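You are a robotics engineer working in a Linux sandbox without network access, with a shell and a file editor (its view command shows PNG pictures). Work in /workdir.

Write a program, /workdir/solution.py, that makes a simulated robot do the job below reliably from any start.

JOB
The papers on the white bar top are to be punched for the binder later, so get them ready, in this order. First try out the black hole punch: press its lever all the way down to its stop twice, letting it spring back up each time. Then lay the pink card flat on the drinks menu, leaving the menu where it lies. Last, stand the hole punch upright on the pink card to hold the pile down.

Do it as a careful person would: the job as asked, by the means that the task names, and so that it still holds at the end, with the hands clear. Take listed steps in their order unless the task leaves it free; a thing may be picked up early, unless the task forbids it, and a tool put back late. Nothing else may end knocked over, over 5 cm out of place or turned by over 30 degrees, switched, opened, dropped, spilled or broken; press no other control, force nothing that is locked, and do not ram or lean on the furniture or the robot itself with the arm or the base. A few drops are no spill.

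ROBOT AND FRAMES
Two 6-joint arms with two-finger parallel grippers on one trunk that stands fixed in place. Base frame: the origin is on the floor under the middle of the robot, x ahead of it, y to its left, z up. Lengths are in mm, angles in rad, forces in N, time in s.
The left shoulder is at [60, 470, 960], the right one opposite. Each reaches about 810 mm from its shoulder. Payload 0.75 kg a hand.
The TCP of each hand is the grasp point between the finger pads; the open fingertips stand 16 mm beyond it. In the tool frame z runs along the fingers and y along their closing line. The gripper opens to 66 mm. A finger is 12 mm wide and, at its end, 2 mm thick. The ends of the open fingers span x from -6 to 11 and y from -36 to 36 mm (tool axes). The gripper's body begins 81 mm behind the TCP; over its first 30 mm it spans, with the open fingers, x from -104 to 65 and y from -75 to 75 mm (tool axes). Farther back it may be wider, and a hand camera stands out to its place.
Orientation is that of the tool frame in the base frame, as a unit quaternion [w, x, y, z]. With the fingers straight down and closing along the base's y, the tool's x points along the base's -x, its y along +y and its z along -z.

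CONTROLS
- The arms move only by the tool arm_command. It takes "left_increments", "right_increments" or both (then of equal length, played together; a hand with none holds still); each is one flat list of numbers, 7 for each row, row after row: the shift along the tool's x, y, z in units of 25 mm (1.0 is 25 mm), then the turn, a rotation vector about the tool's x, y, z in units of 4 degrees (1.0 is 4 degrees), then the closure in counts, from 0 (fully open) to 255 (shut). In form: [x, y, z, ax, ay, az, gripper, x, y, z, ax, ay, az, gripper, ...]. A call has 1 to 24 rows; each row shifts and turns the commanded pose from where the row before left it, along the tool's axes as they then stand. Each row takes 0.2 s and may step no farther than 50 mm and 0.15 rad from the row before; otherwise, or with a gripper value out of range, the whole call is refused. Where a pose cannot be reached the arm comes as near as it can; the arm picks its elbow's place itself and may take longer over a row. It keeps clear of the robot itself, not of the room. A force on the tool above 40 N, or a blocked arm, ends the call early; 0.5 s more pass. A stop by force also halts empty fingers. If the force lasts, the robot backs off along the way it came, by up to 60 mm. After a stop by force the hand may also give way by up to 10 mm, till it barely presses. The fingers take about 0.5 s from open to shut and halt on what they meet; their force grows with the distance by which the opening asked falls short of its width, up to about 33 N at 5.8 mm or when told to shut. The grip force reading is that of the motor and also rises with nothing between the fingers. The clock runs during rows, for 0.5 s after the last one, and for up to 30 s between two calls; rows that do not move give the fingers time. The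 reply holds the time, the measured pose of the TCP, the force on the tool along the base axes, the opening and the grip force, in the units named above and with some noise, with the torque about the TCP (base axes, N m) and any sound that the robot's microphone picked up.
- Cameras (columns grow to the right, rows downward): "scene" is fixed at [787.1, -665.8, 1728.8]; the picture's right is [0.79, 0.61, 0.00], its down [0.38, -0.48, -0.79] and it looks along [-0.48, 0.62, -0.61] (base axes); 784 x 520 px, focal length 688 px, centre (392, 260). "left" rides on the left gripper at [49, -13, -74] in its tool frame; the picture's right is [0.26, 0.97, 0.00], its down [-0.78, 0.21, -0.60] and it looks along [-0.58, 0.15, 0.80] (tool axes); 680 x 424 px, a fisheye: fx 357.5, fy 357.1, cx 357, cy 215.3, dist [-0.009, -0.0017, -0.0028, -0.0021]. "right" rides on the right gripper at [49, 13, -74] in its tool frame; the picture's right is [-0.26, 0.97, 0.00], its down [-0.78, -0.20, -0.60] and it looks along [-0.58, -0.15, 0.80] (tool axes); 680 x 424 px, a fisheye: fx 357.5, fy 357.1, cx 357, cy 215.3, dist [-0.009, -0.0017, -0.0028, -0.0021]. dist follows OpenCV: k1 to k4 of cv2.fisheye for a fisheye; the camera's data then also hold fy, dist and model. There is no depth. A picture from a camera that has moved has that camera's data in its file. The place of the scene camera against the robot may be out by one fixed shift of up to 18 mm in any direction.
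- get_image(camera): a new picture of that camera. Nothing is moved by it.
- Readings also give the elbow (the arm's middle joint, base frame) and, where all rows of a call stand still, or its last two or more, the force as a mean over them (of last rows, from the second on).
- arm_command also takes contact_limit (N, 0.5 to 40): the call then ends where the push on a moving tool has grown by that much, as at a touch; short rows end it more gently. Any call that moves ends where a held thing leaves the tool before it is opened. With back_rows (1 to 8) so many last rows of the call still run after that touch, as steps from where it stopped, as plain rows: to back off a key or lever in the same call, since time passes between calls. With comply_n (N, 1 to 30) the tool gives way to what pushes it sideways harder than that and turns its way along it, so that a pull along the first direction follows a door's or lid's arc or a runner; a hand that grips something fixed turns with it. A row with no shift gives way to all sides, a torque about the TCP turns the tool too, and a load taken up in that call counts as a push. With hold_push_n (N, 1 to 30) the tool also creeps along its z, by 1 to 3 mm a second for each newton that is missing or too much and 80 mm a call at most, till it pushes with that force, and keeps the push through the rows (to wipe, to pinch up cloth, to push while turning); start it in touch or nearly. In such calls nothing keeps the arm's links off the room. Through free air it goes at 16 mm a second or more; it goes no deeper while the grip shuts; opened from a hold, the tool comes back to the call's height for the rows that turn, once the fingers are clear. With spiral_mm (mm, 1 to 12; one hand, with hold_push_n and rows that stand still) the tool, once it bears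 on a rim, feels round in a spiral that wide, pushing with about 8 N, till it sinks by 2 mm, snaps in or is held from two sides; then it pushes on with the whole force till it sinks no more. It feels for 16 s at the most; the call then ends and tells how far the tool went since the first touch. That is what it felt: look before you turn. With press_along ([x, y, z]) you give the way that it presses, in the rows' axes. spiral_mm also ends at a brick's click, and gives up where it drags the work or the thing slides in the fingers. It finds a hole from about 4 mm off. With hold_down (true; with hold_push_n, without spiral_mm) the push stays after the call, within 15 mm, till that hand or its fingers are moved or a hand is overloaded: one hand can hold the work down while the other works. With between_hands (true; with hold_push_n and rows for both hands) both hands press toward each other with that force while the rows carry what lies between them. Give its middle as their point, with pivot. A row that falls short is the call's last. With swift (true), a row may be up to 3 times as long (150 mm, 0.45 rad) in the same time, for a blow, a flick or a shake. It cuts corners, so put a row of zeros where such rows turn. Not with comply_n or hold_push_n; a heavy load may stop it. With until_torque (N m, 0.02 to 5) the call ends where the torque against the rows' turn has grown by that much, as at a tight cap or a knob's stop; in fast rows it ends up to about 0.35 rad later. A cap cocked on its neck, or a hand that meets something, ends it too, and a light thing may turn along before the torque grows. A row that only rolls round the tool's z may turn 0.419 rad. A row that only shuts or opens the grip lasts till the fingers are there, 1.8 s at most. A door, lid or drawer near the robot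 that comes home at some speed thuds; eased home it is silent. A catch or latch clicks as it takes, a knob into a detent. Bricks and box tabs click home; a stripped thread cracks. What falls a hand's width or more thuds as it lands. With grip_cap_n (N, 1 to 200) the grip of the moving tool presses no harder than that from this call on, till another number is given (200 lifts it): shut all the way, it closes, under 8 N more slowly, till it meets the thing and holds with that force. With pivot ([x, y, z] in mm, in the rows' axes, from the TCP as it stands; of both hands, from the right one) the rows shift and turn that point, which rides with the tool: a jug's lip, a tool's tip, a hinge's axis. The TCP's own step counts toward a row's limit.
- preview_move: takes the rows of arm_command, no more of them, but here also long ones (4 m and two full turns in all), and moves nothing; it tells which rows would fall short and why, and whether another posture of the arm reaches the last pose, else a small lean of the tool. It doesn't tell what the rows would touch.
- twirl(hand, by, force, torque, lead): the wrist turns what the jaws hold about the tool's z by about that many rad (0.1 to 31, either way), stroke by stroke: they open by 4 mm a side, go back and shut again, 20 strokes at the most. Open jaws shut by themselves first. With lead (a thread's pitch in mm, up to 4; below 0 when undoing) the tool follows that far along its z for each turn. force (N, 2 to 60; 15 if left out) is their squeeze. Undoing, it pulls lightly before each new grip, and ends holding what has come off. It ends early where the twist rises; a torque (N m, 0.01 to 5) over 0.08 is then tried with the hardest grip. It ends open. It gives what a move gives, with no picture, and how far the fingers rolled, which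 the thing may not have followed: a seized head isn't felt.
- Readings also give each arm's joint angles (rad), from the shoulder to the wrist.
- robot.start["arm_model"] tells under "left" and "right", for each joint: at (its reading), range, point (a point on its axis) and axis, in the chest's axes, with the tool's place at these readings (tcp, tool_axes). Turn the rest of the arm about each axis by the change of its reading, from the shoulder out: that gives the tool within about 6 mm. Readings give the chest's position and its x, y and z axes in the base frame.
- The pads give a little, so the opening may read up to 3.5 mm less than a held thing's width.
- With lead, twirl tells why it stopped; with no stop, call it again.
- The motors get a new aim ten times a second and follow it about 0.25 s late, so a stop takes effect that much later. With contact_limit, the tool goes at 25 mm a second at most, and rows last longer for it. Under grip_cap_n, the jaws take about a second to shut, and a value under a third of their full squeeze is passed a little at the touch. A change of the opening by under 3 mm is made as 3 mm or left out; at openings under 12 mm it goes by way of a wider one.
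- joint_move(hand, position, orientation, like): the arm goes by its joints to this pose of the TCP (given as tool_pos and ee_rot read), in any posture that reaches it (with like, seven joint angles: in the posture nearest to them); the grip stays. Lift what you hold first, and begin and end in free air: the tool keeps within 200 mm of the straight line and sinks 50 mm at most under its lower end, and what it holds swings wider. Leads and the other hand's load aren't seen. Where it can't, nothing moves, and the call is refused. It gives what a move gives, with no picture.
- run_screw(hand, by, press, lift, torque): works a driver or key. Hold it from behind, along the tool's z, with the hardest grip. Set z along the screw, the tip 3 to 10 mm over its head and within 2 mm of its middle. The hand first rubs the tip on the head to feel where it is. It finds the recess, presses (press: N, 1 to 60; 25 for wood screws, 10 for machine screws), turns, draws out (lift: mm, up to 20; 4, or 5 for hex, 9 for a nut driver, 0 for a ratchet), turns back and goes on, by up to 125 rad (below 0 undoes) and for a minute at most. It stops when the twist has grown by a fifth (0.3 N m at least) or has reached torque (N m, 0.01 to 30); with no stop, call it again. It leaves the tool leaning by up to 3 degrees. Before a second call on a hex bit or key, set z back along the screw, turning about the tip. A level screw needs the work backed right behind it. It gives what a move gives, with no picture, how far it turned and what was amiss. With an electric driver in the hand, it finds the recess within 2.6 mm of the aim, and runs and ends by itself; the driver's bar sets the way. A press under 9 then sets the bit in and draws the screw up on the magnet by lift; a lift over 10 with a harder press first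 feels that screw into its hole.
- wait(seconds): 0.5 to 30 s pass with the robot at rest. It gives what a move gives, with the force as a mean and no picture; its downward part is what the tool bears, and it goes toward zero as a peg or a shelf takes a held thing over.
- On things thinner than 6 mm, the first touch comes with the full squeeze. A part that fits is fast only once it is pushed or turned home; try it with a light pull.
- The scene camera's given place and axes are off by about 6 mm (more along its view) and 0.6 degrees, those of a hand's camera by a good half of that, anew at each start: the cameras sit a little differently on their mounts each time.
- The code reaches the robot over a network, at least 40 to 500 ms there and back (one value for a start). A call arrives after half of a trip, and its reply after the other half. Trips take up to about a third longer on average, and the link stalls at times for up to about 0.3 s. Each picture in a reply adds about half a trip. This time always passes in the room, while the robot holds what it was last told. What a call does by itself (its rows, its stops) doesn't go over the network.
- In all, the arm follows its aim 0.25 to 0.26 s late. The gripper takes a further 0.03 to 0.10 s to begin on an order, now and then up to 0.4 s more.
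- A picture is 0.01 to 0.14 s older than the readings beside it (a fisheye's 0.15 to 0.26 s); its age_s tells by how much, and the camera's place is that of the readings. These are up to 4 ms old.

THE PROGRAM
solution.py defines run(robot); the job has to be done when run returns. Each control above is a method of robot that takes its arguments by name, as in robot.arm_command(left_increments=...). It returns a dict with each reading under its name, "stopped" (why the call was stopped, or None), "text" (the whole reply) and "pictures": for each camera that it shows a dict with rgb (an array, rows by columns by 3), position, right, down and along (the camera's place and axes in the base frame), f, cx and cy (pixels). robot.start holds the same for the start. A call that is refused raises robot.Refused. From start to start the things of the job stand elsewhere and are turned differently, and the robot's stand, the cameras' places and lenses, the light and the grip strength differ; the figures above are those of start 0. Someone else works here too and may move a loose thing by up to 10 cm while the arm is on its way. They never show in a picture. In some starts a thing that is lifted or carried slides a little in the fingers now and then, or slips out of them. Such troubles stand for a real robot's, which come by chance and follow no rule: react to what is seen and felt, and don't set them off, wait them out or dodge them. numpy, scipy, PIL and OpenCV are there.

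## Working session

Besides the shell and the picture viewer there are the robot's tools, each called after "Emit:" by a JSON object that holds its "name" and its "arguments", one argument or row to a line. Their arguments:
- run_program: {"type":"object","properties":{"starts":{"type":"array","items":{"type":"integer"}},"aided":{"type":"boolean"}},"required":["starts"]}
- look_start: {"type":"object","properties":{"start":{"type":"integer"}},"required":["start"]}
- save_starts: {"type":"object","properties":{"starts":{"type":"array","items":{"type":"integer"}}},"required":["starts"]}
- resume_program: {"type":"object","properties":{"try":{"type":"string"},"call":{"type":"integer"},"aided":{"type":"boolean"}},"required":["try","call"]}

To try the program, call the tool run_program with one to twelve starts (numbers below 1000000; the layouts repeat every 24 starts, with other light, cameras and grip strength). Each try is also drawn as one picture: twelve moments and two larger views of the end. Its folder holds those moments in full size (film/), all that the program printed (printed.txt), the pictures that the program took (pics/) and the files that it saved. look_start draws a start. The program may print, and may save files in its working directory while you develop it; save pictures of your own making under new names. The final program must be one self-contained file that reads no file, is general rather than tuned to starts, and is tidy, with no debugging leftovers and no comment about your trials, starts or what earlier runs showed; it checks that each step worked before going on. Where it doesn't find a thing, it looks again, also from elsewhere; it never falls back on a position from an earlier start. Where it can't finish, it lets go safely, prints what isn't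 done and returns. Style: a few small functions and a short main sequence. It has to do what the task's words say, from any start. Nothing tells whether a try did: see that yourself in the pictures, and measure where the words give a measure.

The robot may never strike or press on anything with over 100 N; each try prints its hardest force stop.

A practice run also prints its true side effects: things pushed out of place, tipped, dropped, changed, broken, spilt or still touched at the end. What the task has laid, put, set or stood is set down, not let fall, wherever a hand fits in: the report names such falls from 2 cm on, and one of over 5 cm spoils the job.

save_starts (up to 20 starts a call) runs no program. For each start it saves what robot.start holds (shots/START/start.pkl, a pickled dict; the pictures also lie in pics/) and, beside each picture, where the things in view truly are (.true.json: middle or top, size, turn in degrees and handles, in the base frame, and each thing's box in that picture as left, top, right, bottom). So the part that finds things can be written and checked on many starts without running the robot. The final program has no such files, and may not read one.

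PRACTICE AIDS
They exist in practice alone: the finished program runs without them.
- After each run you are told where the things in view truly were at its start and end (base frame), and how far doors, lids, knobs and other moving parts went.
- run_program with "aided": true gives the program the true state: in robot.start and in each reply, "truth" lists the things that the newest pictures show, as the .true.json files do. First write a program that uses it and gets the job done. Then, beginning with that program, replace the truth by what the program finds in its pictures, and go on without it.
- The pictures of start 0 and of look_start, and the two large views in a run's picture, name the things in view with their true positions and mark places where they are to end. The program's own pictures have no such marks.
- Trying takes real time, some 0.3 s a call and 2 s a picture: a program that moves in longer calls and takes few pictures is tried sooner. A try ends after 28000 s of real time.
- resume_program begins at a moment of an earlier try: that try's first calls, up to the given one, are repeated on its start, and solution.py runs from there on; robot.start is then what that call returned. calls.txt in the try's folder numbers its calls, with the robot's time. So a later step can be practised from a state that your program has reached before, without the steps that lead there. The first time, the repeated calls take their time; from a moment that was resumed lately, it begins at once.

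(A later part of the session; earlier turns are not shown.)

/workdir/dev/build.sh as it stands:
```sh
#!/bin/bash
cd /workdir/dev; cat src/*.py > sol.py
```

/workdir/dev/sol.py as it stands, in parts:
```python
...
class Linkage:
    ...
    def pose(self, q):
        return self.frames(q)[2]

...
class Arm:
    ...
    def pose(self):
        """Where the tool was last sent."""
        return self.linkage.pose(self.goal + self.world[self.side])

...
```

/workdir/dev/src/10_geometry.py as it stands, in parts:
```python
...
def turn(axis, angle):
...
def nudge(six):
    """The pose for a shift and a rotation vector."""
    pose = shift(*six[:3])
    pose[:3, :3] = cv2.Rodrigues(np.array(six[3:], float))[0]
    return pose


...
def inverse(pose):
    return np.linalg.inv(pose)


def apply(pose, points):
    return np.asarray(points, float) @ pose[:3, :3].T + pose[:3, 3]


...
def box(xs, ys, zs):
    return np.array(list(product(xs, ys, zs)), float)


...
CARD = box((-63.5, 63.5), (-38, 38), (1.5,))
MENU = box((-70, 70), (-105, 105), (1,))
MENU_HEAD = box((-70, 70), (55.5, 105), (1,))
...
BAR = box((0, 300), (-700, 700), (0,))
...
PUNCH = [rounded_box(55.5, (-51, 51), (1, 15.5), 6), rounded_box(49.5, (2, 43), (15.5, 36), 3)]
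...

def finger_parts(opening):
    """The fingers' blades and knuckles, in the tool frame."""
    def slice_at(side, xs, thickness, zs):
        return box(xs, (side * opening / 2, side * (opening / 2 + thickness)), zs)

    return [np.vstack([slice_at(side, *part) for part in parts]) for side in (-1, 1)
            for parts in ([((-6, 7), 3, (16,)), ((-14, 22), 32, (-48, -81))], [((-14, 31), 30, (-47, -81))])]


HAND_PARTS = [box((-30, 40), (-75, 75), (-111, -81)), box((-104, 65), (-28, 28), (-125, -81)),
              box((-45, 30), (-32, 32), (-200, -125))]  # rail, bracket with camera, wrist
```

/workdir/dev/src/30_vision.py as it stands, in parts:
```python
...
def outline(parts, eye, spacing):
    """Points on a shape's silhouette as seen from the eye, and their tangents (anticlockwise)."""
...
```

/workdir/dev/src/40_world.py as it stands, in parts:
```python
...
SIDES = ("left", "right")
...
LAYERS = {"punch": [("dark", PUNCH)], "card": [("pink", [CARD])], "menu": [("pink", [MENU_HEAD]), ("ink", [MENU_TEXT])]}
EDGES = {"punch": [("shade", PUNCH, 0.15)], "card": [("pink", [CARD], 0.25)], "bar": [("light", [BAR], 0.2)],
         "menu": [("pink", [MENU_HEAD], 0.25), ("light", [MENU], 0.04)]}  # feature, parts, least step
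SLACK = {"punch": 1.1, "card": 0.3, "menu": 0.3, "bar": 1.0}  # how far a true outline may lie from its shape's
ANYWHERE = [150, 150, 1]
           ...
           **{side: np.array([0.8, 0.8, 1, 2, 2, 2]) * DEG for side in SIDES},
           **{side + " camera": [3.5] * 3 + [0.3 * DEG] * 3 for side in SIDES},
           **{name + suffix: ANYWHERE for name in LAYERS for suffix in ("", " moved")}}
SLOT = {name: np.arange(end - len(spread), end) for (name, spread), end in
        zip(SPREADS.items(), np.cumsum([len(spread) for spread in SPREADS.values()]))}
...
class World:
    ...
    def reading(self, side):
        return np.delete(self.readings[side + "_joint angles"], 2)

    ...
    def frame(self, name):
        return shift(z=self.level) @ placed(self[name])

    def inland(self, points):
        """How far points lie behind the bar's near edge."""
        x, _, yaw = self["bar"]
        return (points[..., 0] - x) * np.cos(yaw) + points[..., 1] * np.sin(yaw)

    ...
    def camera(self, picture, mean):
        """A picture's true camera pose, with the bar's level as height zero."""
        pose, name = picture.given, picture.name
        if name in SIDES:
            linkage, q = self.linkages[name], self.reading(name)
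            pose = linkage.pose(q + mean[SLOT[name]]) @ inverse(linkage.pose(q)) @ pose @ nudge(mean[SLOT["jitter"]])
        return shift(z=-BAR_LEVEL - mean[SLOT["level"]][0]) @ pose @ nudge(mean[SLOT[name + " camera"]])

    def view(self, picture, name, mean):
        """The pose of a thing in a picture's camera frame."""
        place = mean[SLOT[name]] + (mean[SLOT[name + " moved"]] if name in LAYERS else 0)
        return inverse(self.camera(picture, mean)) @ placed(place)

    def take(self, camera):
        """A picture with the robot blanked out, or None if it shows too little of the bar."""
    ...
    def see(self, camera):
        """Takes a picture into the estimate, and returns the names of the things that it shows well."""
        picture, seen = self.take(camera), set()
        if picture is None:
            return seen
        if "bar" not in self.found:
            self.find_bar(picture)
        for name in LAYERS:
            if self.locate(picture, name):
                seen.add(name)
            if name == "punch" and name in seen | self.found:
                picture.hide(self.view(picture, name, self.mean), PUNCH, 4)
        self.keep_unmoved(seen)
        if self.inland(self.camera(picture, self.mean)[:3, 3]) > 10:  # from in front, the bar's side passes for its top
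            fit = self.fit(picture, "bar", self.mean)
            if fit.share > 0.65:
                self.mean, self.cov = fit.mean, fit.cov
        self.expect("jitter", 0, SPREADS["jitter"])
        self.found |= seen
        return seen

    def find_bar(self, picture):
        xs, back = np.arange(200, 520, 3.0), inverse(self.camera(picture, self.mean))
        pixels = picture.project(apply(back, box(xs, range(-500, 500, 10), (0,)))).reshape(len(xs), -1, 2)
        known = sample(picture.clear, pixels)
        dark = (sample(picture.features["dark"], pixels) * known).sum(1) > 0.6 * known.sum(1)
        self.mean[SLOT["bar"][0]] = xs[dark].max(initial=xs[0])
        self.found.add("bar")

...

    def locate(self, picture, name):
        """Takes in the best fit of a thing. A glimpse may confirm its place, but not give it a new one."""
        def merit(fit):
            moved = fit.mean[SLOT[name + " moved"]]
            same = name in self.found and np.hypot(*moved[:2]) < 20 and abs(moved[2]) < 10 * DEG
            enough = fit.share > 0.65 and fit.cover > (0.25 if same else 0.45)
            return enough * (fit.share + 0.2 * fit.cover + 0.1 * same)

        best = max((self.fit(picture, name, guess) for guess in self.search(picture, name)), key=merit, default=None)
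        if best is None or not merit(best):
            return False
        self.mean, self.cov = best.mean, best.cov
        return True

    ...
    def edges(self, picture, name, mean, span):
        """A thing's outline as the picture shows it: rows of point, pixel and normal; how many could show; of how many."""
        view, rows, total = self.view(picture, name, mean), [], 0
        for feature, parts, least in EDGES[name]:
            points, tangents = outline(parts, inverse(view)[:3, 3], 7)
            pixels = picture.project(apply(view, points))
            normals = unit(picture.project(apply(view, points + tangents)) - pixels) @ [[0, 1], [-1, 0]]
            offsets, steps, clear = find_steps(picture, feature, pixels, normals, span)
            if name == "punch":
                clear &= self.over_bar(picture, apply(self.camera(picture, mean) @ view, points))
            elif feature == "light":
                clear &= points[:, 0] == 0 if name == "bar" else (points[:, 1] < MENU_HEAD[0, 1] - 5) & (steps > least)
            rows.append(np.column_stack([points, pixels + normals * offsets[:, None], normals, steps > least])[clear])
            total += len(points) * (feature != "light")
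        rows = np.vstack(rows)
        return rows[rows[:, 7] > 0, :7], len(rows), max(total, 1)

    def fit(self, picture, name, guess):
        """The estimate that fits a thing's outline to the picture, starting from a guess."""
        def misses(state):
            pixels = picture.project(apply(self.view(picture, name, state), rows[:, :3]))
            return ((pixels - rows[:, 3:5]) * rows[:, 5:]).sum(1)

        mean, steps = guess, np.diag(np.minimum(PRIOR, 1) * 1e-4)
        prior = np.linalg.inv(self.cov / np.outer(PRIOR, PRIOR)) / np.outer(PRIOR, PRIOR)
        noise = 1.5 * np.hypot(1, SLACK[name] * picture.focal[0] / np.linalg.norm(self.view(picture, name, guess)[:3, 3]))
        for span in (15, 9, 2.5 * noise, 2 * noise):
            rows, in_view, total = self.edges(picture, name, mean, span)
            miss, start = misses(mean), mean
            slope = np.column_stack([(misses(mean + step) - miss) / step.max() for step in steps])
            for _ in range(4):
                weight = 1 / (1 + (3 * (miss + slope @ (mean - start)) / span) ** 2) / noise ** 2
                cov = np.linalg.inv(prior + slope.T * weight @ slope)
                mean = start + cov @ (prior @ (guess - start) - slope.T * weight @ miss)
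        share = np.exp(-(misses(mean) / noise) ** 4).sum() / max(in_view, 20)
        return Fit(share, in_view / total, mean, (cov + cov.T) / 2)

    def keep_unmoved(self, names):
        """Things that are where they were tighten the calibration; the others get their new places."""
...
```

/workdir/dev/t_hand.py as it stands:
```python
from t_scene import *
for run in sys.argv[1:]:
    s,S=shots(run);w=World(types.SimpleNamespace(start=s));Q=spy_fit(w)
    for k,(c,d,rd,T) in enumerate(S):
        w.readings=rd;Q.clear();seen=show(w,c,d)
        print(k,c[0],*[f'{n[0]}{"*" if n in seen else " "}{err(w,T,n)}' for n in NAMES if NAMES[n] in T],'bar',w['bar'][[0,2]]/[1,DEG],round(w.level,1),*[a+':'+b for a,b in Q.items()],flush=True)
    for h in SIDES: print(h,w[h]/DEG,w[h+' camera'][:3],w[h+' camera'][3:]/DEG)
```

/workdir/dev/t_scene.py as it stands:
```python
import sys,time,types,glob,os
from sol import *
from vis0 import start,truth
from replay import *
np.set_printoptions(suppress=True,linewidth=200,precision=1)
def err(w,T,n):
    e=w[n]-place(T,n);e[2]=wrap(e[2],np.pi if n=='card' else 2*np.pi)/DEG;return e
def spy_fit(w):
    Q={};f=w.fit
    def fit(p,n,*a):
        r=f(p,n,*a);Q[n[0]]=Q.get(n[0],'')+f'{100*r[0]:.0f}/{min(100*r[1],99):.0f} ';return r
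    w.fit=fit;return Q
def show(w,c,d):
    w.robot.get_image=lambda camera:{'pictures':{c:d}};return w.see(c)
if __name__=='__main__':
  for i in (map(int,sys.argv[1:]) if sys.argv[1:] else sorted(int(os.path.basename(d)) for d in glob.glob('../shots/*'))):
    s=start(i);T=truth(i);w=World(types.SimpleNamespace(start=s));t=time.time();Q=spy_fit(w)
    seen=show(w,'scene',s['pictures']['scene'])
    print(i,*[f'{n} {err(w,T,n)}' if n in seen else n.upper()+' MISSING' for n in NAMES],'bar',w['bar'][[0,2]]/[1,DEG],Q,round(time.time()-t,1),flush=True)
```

View /tmp/p.png

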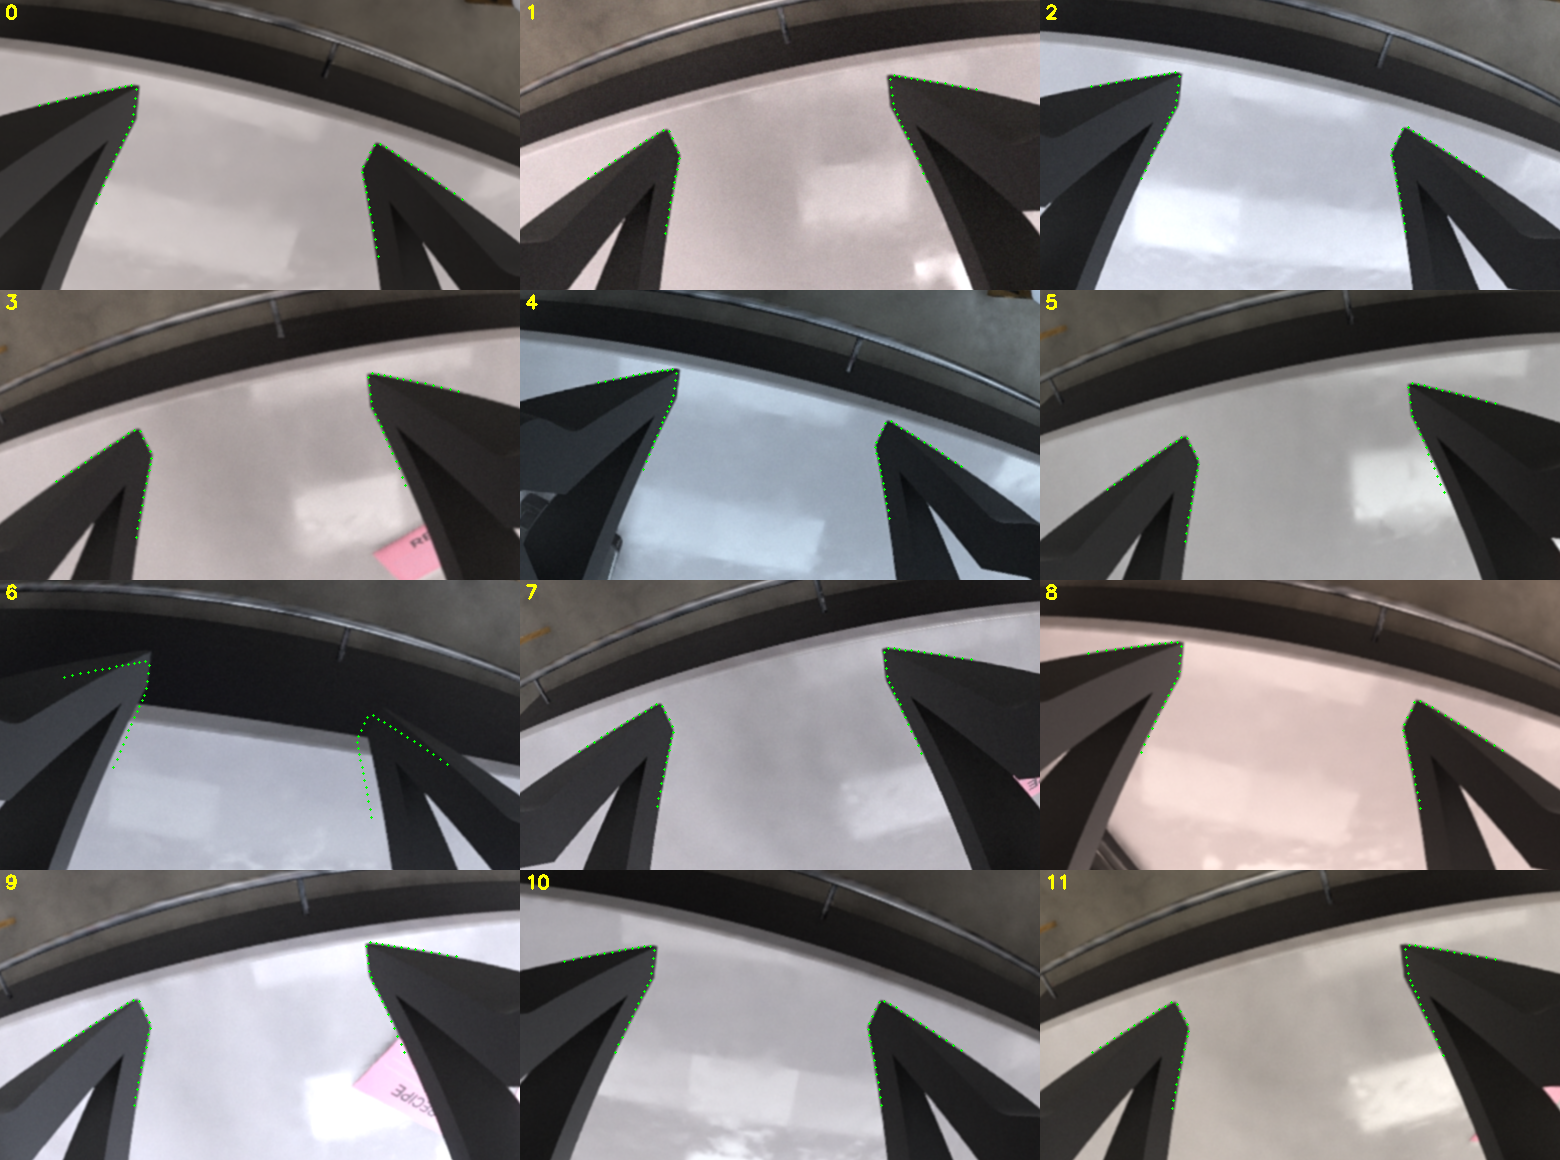

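```bash
cd /workdir/dev; python - <<'EOF'
p='src/10_geometry.py';s=open(p).read()
a=s.index('def finger_parts');b=s.index('HAND_PARTS =')
s=s[:a]+'''def finger_parts(opening):
    """The two fingers' blades and then their knuckles, in the tool frame."""
    blade, knuckle = [((-1.4, 8.7), 0.5, (15,)), ((-12.6, 21.4), 28, (-48,))], [((-16, 32), 32, (-47, -81))]
    return [np.vstack([box(xs, (side * opening / 2, side * (opening / 2 + thick)), zs) for xs, thick, zs in part])
            for part in (blade, knuckle) for side in (-1, 1)]


FLIP = turn("y", np.pi)
BLADES = [apply(FLIP, blade) for blade in finger_parts(66)[:2]]  # turned so that the hand's camera is above them
'''+s[b:]
open(p,'w').write(s)
p='src/40_world.py';s=open(p).read()
s=s.replace('''EDGES = {"punch": [("shade", PUNCH, 0.15)], "card": [("pink", [CARD], 0.25)], "bar": [("light", [BAR], 0.2)],
         "menu": [("pink", [MENU_HEAD], 0.25), ("light", [MENU], 0.04)]}  # feature, parts, least step
SLACK = {"punch": 1.1, "card": 0.3, "menu": 0.3, "bar": 1.0}  # how far a true outline may lie from its shape's''',
'''EDGES = {"punch": [("shade", PUNCH, 0.15)], "card": [("pink", [CARD], 0.25)],  # feature, parts, least step
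         "menu": [("pink", [MENU_HEAD], 0.25), ("light", [MENU], 0.04)],
         "bar": [("light", [BAR], 0.2)], "fingers": [("shade", BLADES, 0.2)]}
SLACK = {"punch": 1.1, "card": 0.3, "menu": 0.3, "bar": 1.0, "fingers": 0.1}  # how far an outline may lie from the shape's''')
s=s.replace('''side + " camera": [3.5] * 3''','''side + " camera": [2.5, 2.5, 5]''')
s=s.replace('''        """The pose of a thing in a picture's camera frame."""
''','''        """The pose of a thing in a picture's camera frame."""
        if name == "fingers":
            as_read = self.linkages[picture.name].pose(self.reading(picture.name))
            return inverse(picture.given @ nudge(mean[SLOT[picture.name + " camera"]])) @ as_read @ FLIP
''')
s=s.replace('''        if "bar" not in self.found:
            self.find_bar(picture)
''','''        if "bar" not in self.found:
            self.find_bar(picture)
        if camera in SIDES and camera not in self.found and self.readings[camera + "_width"] > 65:
            seen |= {camera} if self.refine(picture, "fingers", 0.8) else set()
''')
s=s.replace('''        self.keep_unmoved(seen)
        if self.inland(self.camera(picture, self.mean)[:3, 3]) > 10:  # from in front, the bar's side passes for its top
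            fit = self.fit(picture, "bar", self.mean)
            if fit.share > 0.65:
                self.mean, self.cov = fit.mean, fit.cov
''','''        self.keep_unmoved(seen & set(LAYERS))
        if self.inland(self.camera(picture, self.mean)[:3, 3]) > 45:  # from in front, the bar's side passes for its top
            seen |= {"edge"} if self.refine(picture, "bar", 0.7) else set()
''')
s=s.replace('''    def locate(self''','''    def refine(self, picture, name, share):
        """Takes in an outline that is about where it is expected, if so much of it fits."""
        fit = self.fit(picture, name, self.mean, (35, 15, 9))
        if fit.share > share:
            self.mean, self.cov = fit.mean, fit.cov
        return fit.share > share

    def locate(self''')
s=s.replace("self.fit(picture, name, guess) for","self.fit(picture, name, guess, (15, 9)) for")
s=s.replace("def fit(self, picture, name, guess):","def fit(self, picture, name, guess, spans):").replace("for span in (15, 9, 2.5 * noise, 2 * noise):","for span in (*spans, 2.5 * noise, 2 * noise):")
s=s.replace("outline(parts, inverse(view)[:3, 3], 7)",'outline(parts, inverse(view)[:3, 3], 3 if name == "fingers" else 7)')
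s=s.replace('''            if name == "punch":
                clear &=''','''            if name == "fingers":
                clear = points[:, 2] < 12
            elif name == "punch":
                clear &=''')
open(p,'w').write(s)
p='t_hand.py';s=open(p).read()
s=s.replace("        print(k,c[0]","        if k in (0,1,2,3,5,8,12,13,14,15,16,18,24): print(k,c[0]")
open(p,'w').write(s)
EOF
./build.sh; export OMP_NUM_THREADS=1 OPENBLAS_NUM_THREADS=1; python t_hand.py 004_start17 005_start8 005_start11 | cut -c1-170
```

```text
0 s p*[-19.7  -4.6   0.3] c*[-15.1  -1.3   0.2] m*[-17.7  -2.8   0.8] bar [308.   0.] 1035.4 p:97/99 29/99 50/99 53/99 27/99  c:100/99  m:97/99 
1 r p [-5.2 -8.   0.2] c*[-1.3 -4.8  0. ] m*[-3.6 -6.2  0.6] bar [308.   0.] 1035.9 f:89/33  c:100/83  m:99/99  b:0/0 
2 r p [-4.7 -8.1  0.2] c*[-0.7 -4.8  0. ] m*[-3.  -6.3  0.6] bar [308.   0.] 1035.9 c:100/84  m:99/99  b:0/0 
3 r p [-2.7 -1.2 -0.4] c*[-1.8  0.1 -0.5] m*[-2.4 -0.2 -0. ] bar [308.   0.] 1035.2 c:100/55  m:99/99  b:0/0 
5 r p*[-3.6 -0.7 -0.3] c*[-2.9  1.  -0.4] m*[-3.7  0.6  0.1] bar [327.9   0.5] 1035.3 p:93/92  c:100/66  m:99/99  b:35/99 
8 r p [-1.9  0.2 -0.3] c*[-1.3  1.5 -0.4] m*[-1.8  1.4  0.2] bar [329.5   0.3] 1034.2 c:100/74  m:99/99  b:20/99 
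12 r p [-1.6  0.3 -0.3] c*[-1.3  1.4 -0.4] m*[-1.6  1.4  0.1] bar [329.7   0.3] 1034.8 c:100/90  m:100/99  b:0/0 
13 l p*[ 2.7 -3.9 -1. ] c [ 1.  -3.8 -0.9] m*[ 2.  -3.  -0.3] bar [334.1  -0.4] 1035.2 f:71/33  p:95/55 50/67 57/77 54/64 21/59  m:95/99  b:91/99 
14 l p [ 4.7 -5.  -1.3] c*[ 1.8 -5.6 -1.1] m*[ 3.5 -4.4 -0.5] bar [335.6  -0.6] 1035.2 f:62/33  p:41/71 15/69 16/61 44/71 23/67  c:99/41  m:99/99  b:93/99 
15 l p*[ 4.  -5.3 -1.5] c [ 1.2 -5.4 -1. ] m*[ 2.7 -4.4 -0.4] bar [335.   -0.5] 1036.4 f:87/33  p:89/89 38/97 62/87  m:89/99  b:100/99 
16 l p*[ 3.5 -5.3 -1.6] c*[ 1.1 -4.9 -1. ] m*[ 2.4 -4.  -0.4] bar [334.8  -0.5] 1036.2 p:74/65 40/77 53/71 48/75  c:99/78  m:96/99  b:100/99 
18 l p*[ 3.3 -5.5 -1.2] c [ 0.9 -5.7 -1. ] m*[ 2.3 -4.7 -0.4] bar [334.8  -0.5] 1037.3 p:90/74 32/72  m:98/99 
24 l p*[ 2.4 -5.9 -1. ] c*[ 0.4 -5.7 -0.9] m*[ 1.7 -4.9 -0.3] bar [334.1  -0.5] 1038.0 p:83/74 38/69  c:98/79  m:92/99 
left [-0.3  0.1  0.2  1.6 -1.4  0.3] [ 1.1 -0.2  3.9] [ 0.1 -0.1 -0.3]
right [ 0.5 -0.5  0.6 -2.3 -1.4 -1.6] [-1.  -3.5 -1.9] [-0.1 -0.1 -0. ]
0 s p*[11.7  1.1  0.5] c*[10.8  1.4 -0.4] m*[11.3  1.7  0.3] bar [343.9   0.1] 1035.2 p:65/55 63/66 90/53 21/64 48/55  c:99/99  m:98/99  b:82/99 
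1 l p [7.9 4.3 0.5] c [ 7.2  4.4 -0.3] m*[7.7 4.7 0.3] bar [339.7   0.1] 1035.5 f:91/33  m:98/99  b:90/99 
2 l p [10.1  4.5  0.6] c [10.4  4.6 -0.2] m*[10.3  4.9  0.4] bar [342.6   0.3] 1035.4 m:100/99 
3 l p [7.1 3.1 0.8] c [9.6 3.3 0. ] m*[8.3 3.6 0.7] bar [340.8   0.5] 1035.3 m:96/85 
5 l p [6.4 2.6 0.9] c*[10.9  3.2  0.2] m*[8.5 3.  0.5] bar [340.8   0.8] 1035.2 c:90/31  m:98/99  b:100/99 
8 l p [6.4 2.6 0.9] c [10.9  3.2  0.2] m [8.5 3.  0.5] bar [340.8   0.8] 1035.2
12 l p [6.4 2.6 0.9] c [10.9  3.2  0.2] m [8.5 3.  0.5] bar [340.8   0.8] 1035.2
13 l p [6.4 2.6 0.9] c [10.9  3.2  0.2] m [8.5 3.  0.5] bar [340.8   0.8] 1035.2
14 l p [6.4 2.6 0.9] c [10.9  3.2  0.2] m [8.5 3.  0.5] bar [340.8   0.8] 1035.2
left [ 1.1  0.2 -0.1 -3.9 -1.7 -1.8] [ 1.3  1.6 -0.2] [ 0.3  0.4 -0. ]
right [0. 0. 0. 0. 0. 0.] [0. 0. 0.] [0. 0. 0.]
0 s p*[-2.   1.5  0.7] c*[-0.9  2.6  0.6] m*[-2.2  1.8 -0.2] bar [329.1   0.3] 1035.4 p:64/68 90/78 68/57 72/70 18/86  c:100/99  m:100/99  b:95/99 
1 l p [2.3 1.7 0.6] c [2.5 2.7 0.5] m*[ 1.7  2.  -0.3] bar [333.1   0.2] 1035.5 f:92/33  m:98/99  b:6/99 
2 l p [ 4.5 -2.3  0.6] c [ 4.5 -1.4  0.5] m*[ 3.8 -2.  -0.3] bar [335.3   0.2] 1035.3 m:100/99 
3 l p*[ 7.5 -1.7  0.3] c [ 5.2 -0.7  0.3] m*[ 5.8 -1.5 -0.6] bar [337.4  -0.1] 1037.1 p:88/66 31/83  m:99/99 
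5 l p [ 7.3 -1.4  0.4] c*[ 5.2 -0.1  0.3] m*[ 5.7 -1.3 -0.6] bar [337.  -0.] 1037.4 c:100/99  m:100/99  b:100/99 
8 l p [   7.3 -101.4    3.4] c [ 5.2 -0.1  0.3] m [ 5.7 -1.3 -0.6] bar [337.  -0.] 1037.4
12 l p [   7.3 -101.4    3.4] c [ 5.2 -0.1  0.3] m [ 5.7 -1.3 -0.6] bar [337.  -0.] 1037.4
13 l p [   7.3 -101.4    3.4] c [ 5.2 -0.1  0.3] m [ 5.7 -1.3 -0.6] bar [337.  -0.] 1037.4
14 l p [   7.3 -101.4    3.4] c [ 5.2 -0.1  0.3] m [ 5.7 -1.3 -0.6] bar [337.  -0.] 1037.4
left [-0.3 -0.7  0.7  1.6 -3.4  1.5] [0.6 3.5 6.3] [ 0.1 -0.1  0.2]
right [0. 0. 0. 0. 0. 0.] [0. 0. 0.] [0. 0. 0.]
```

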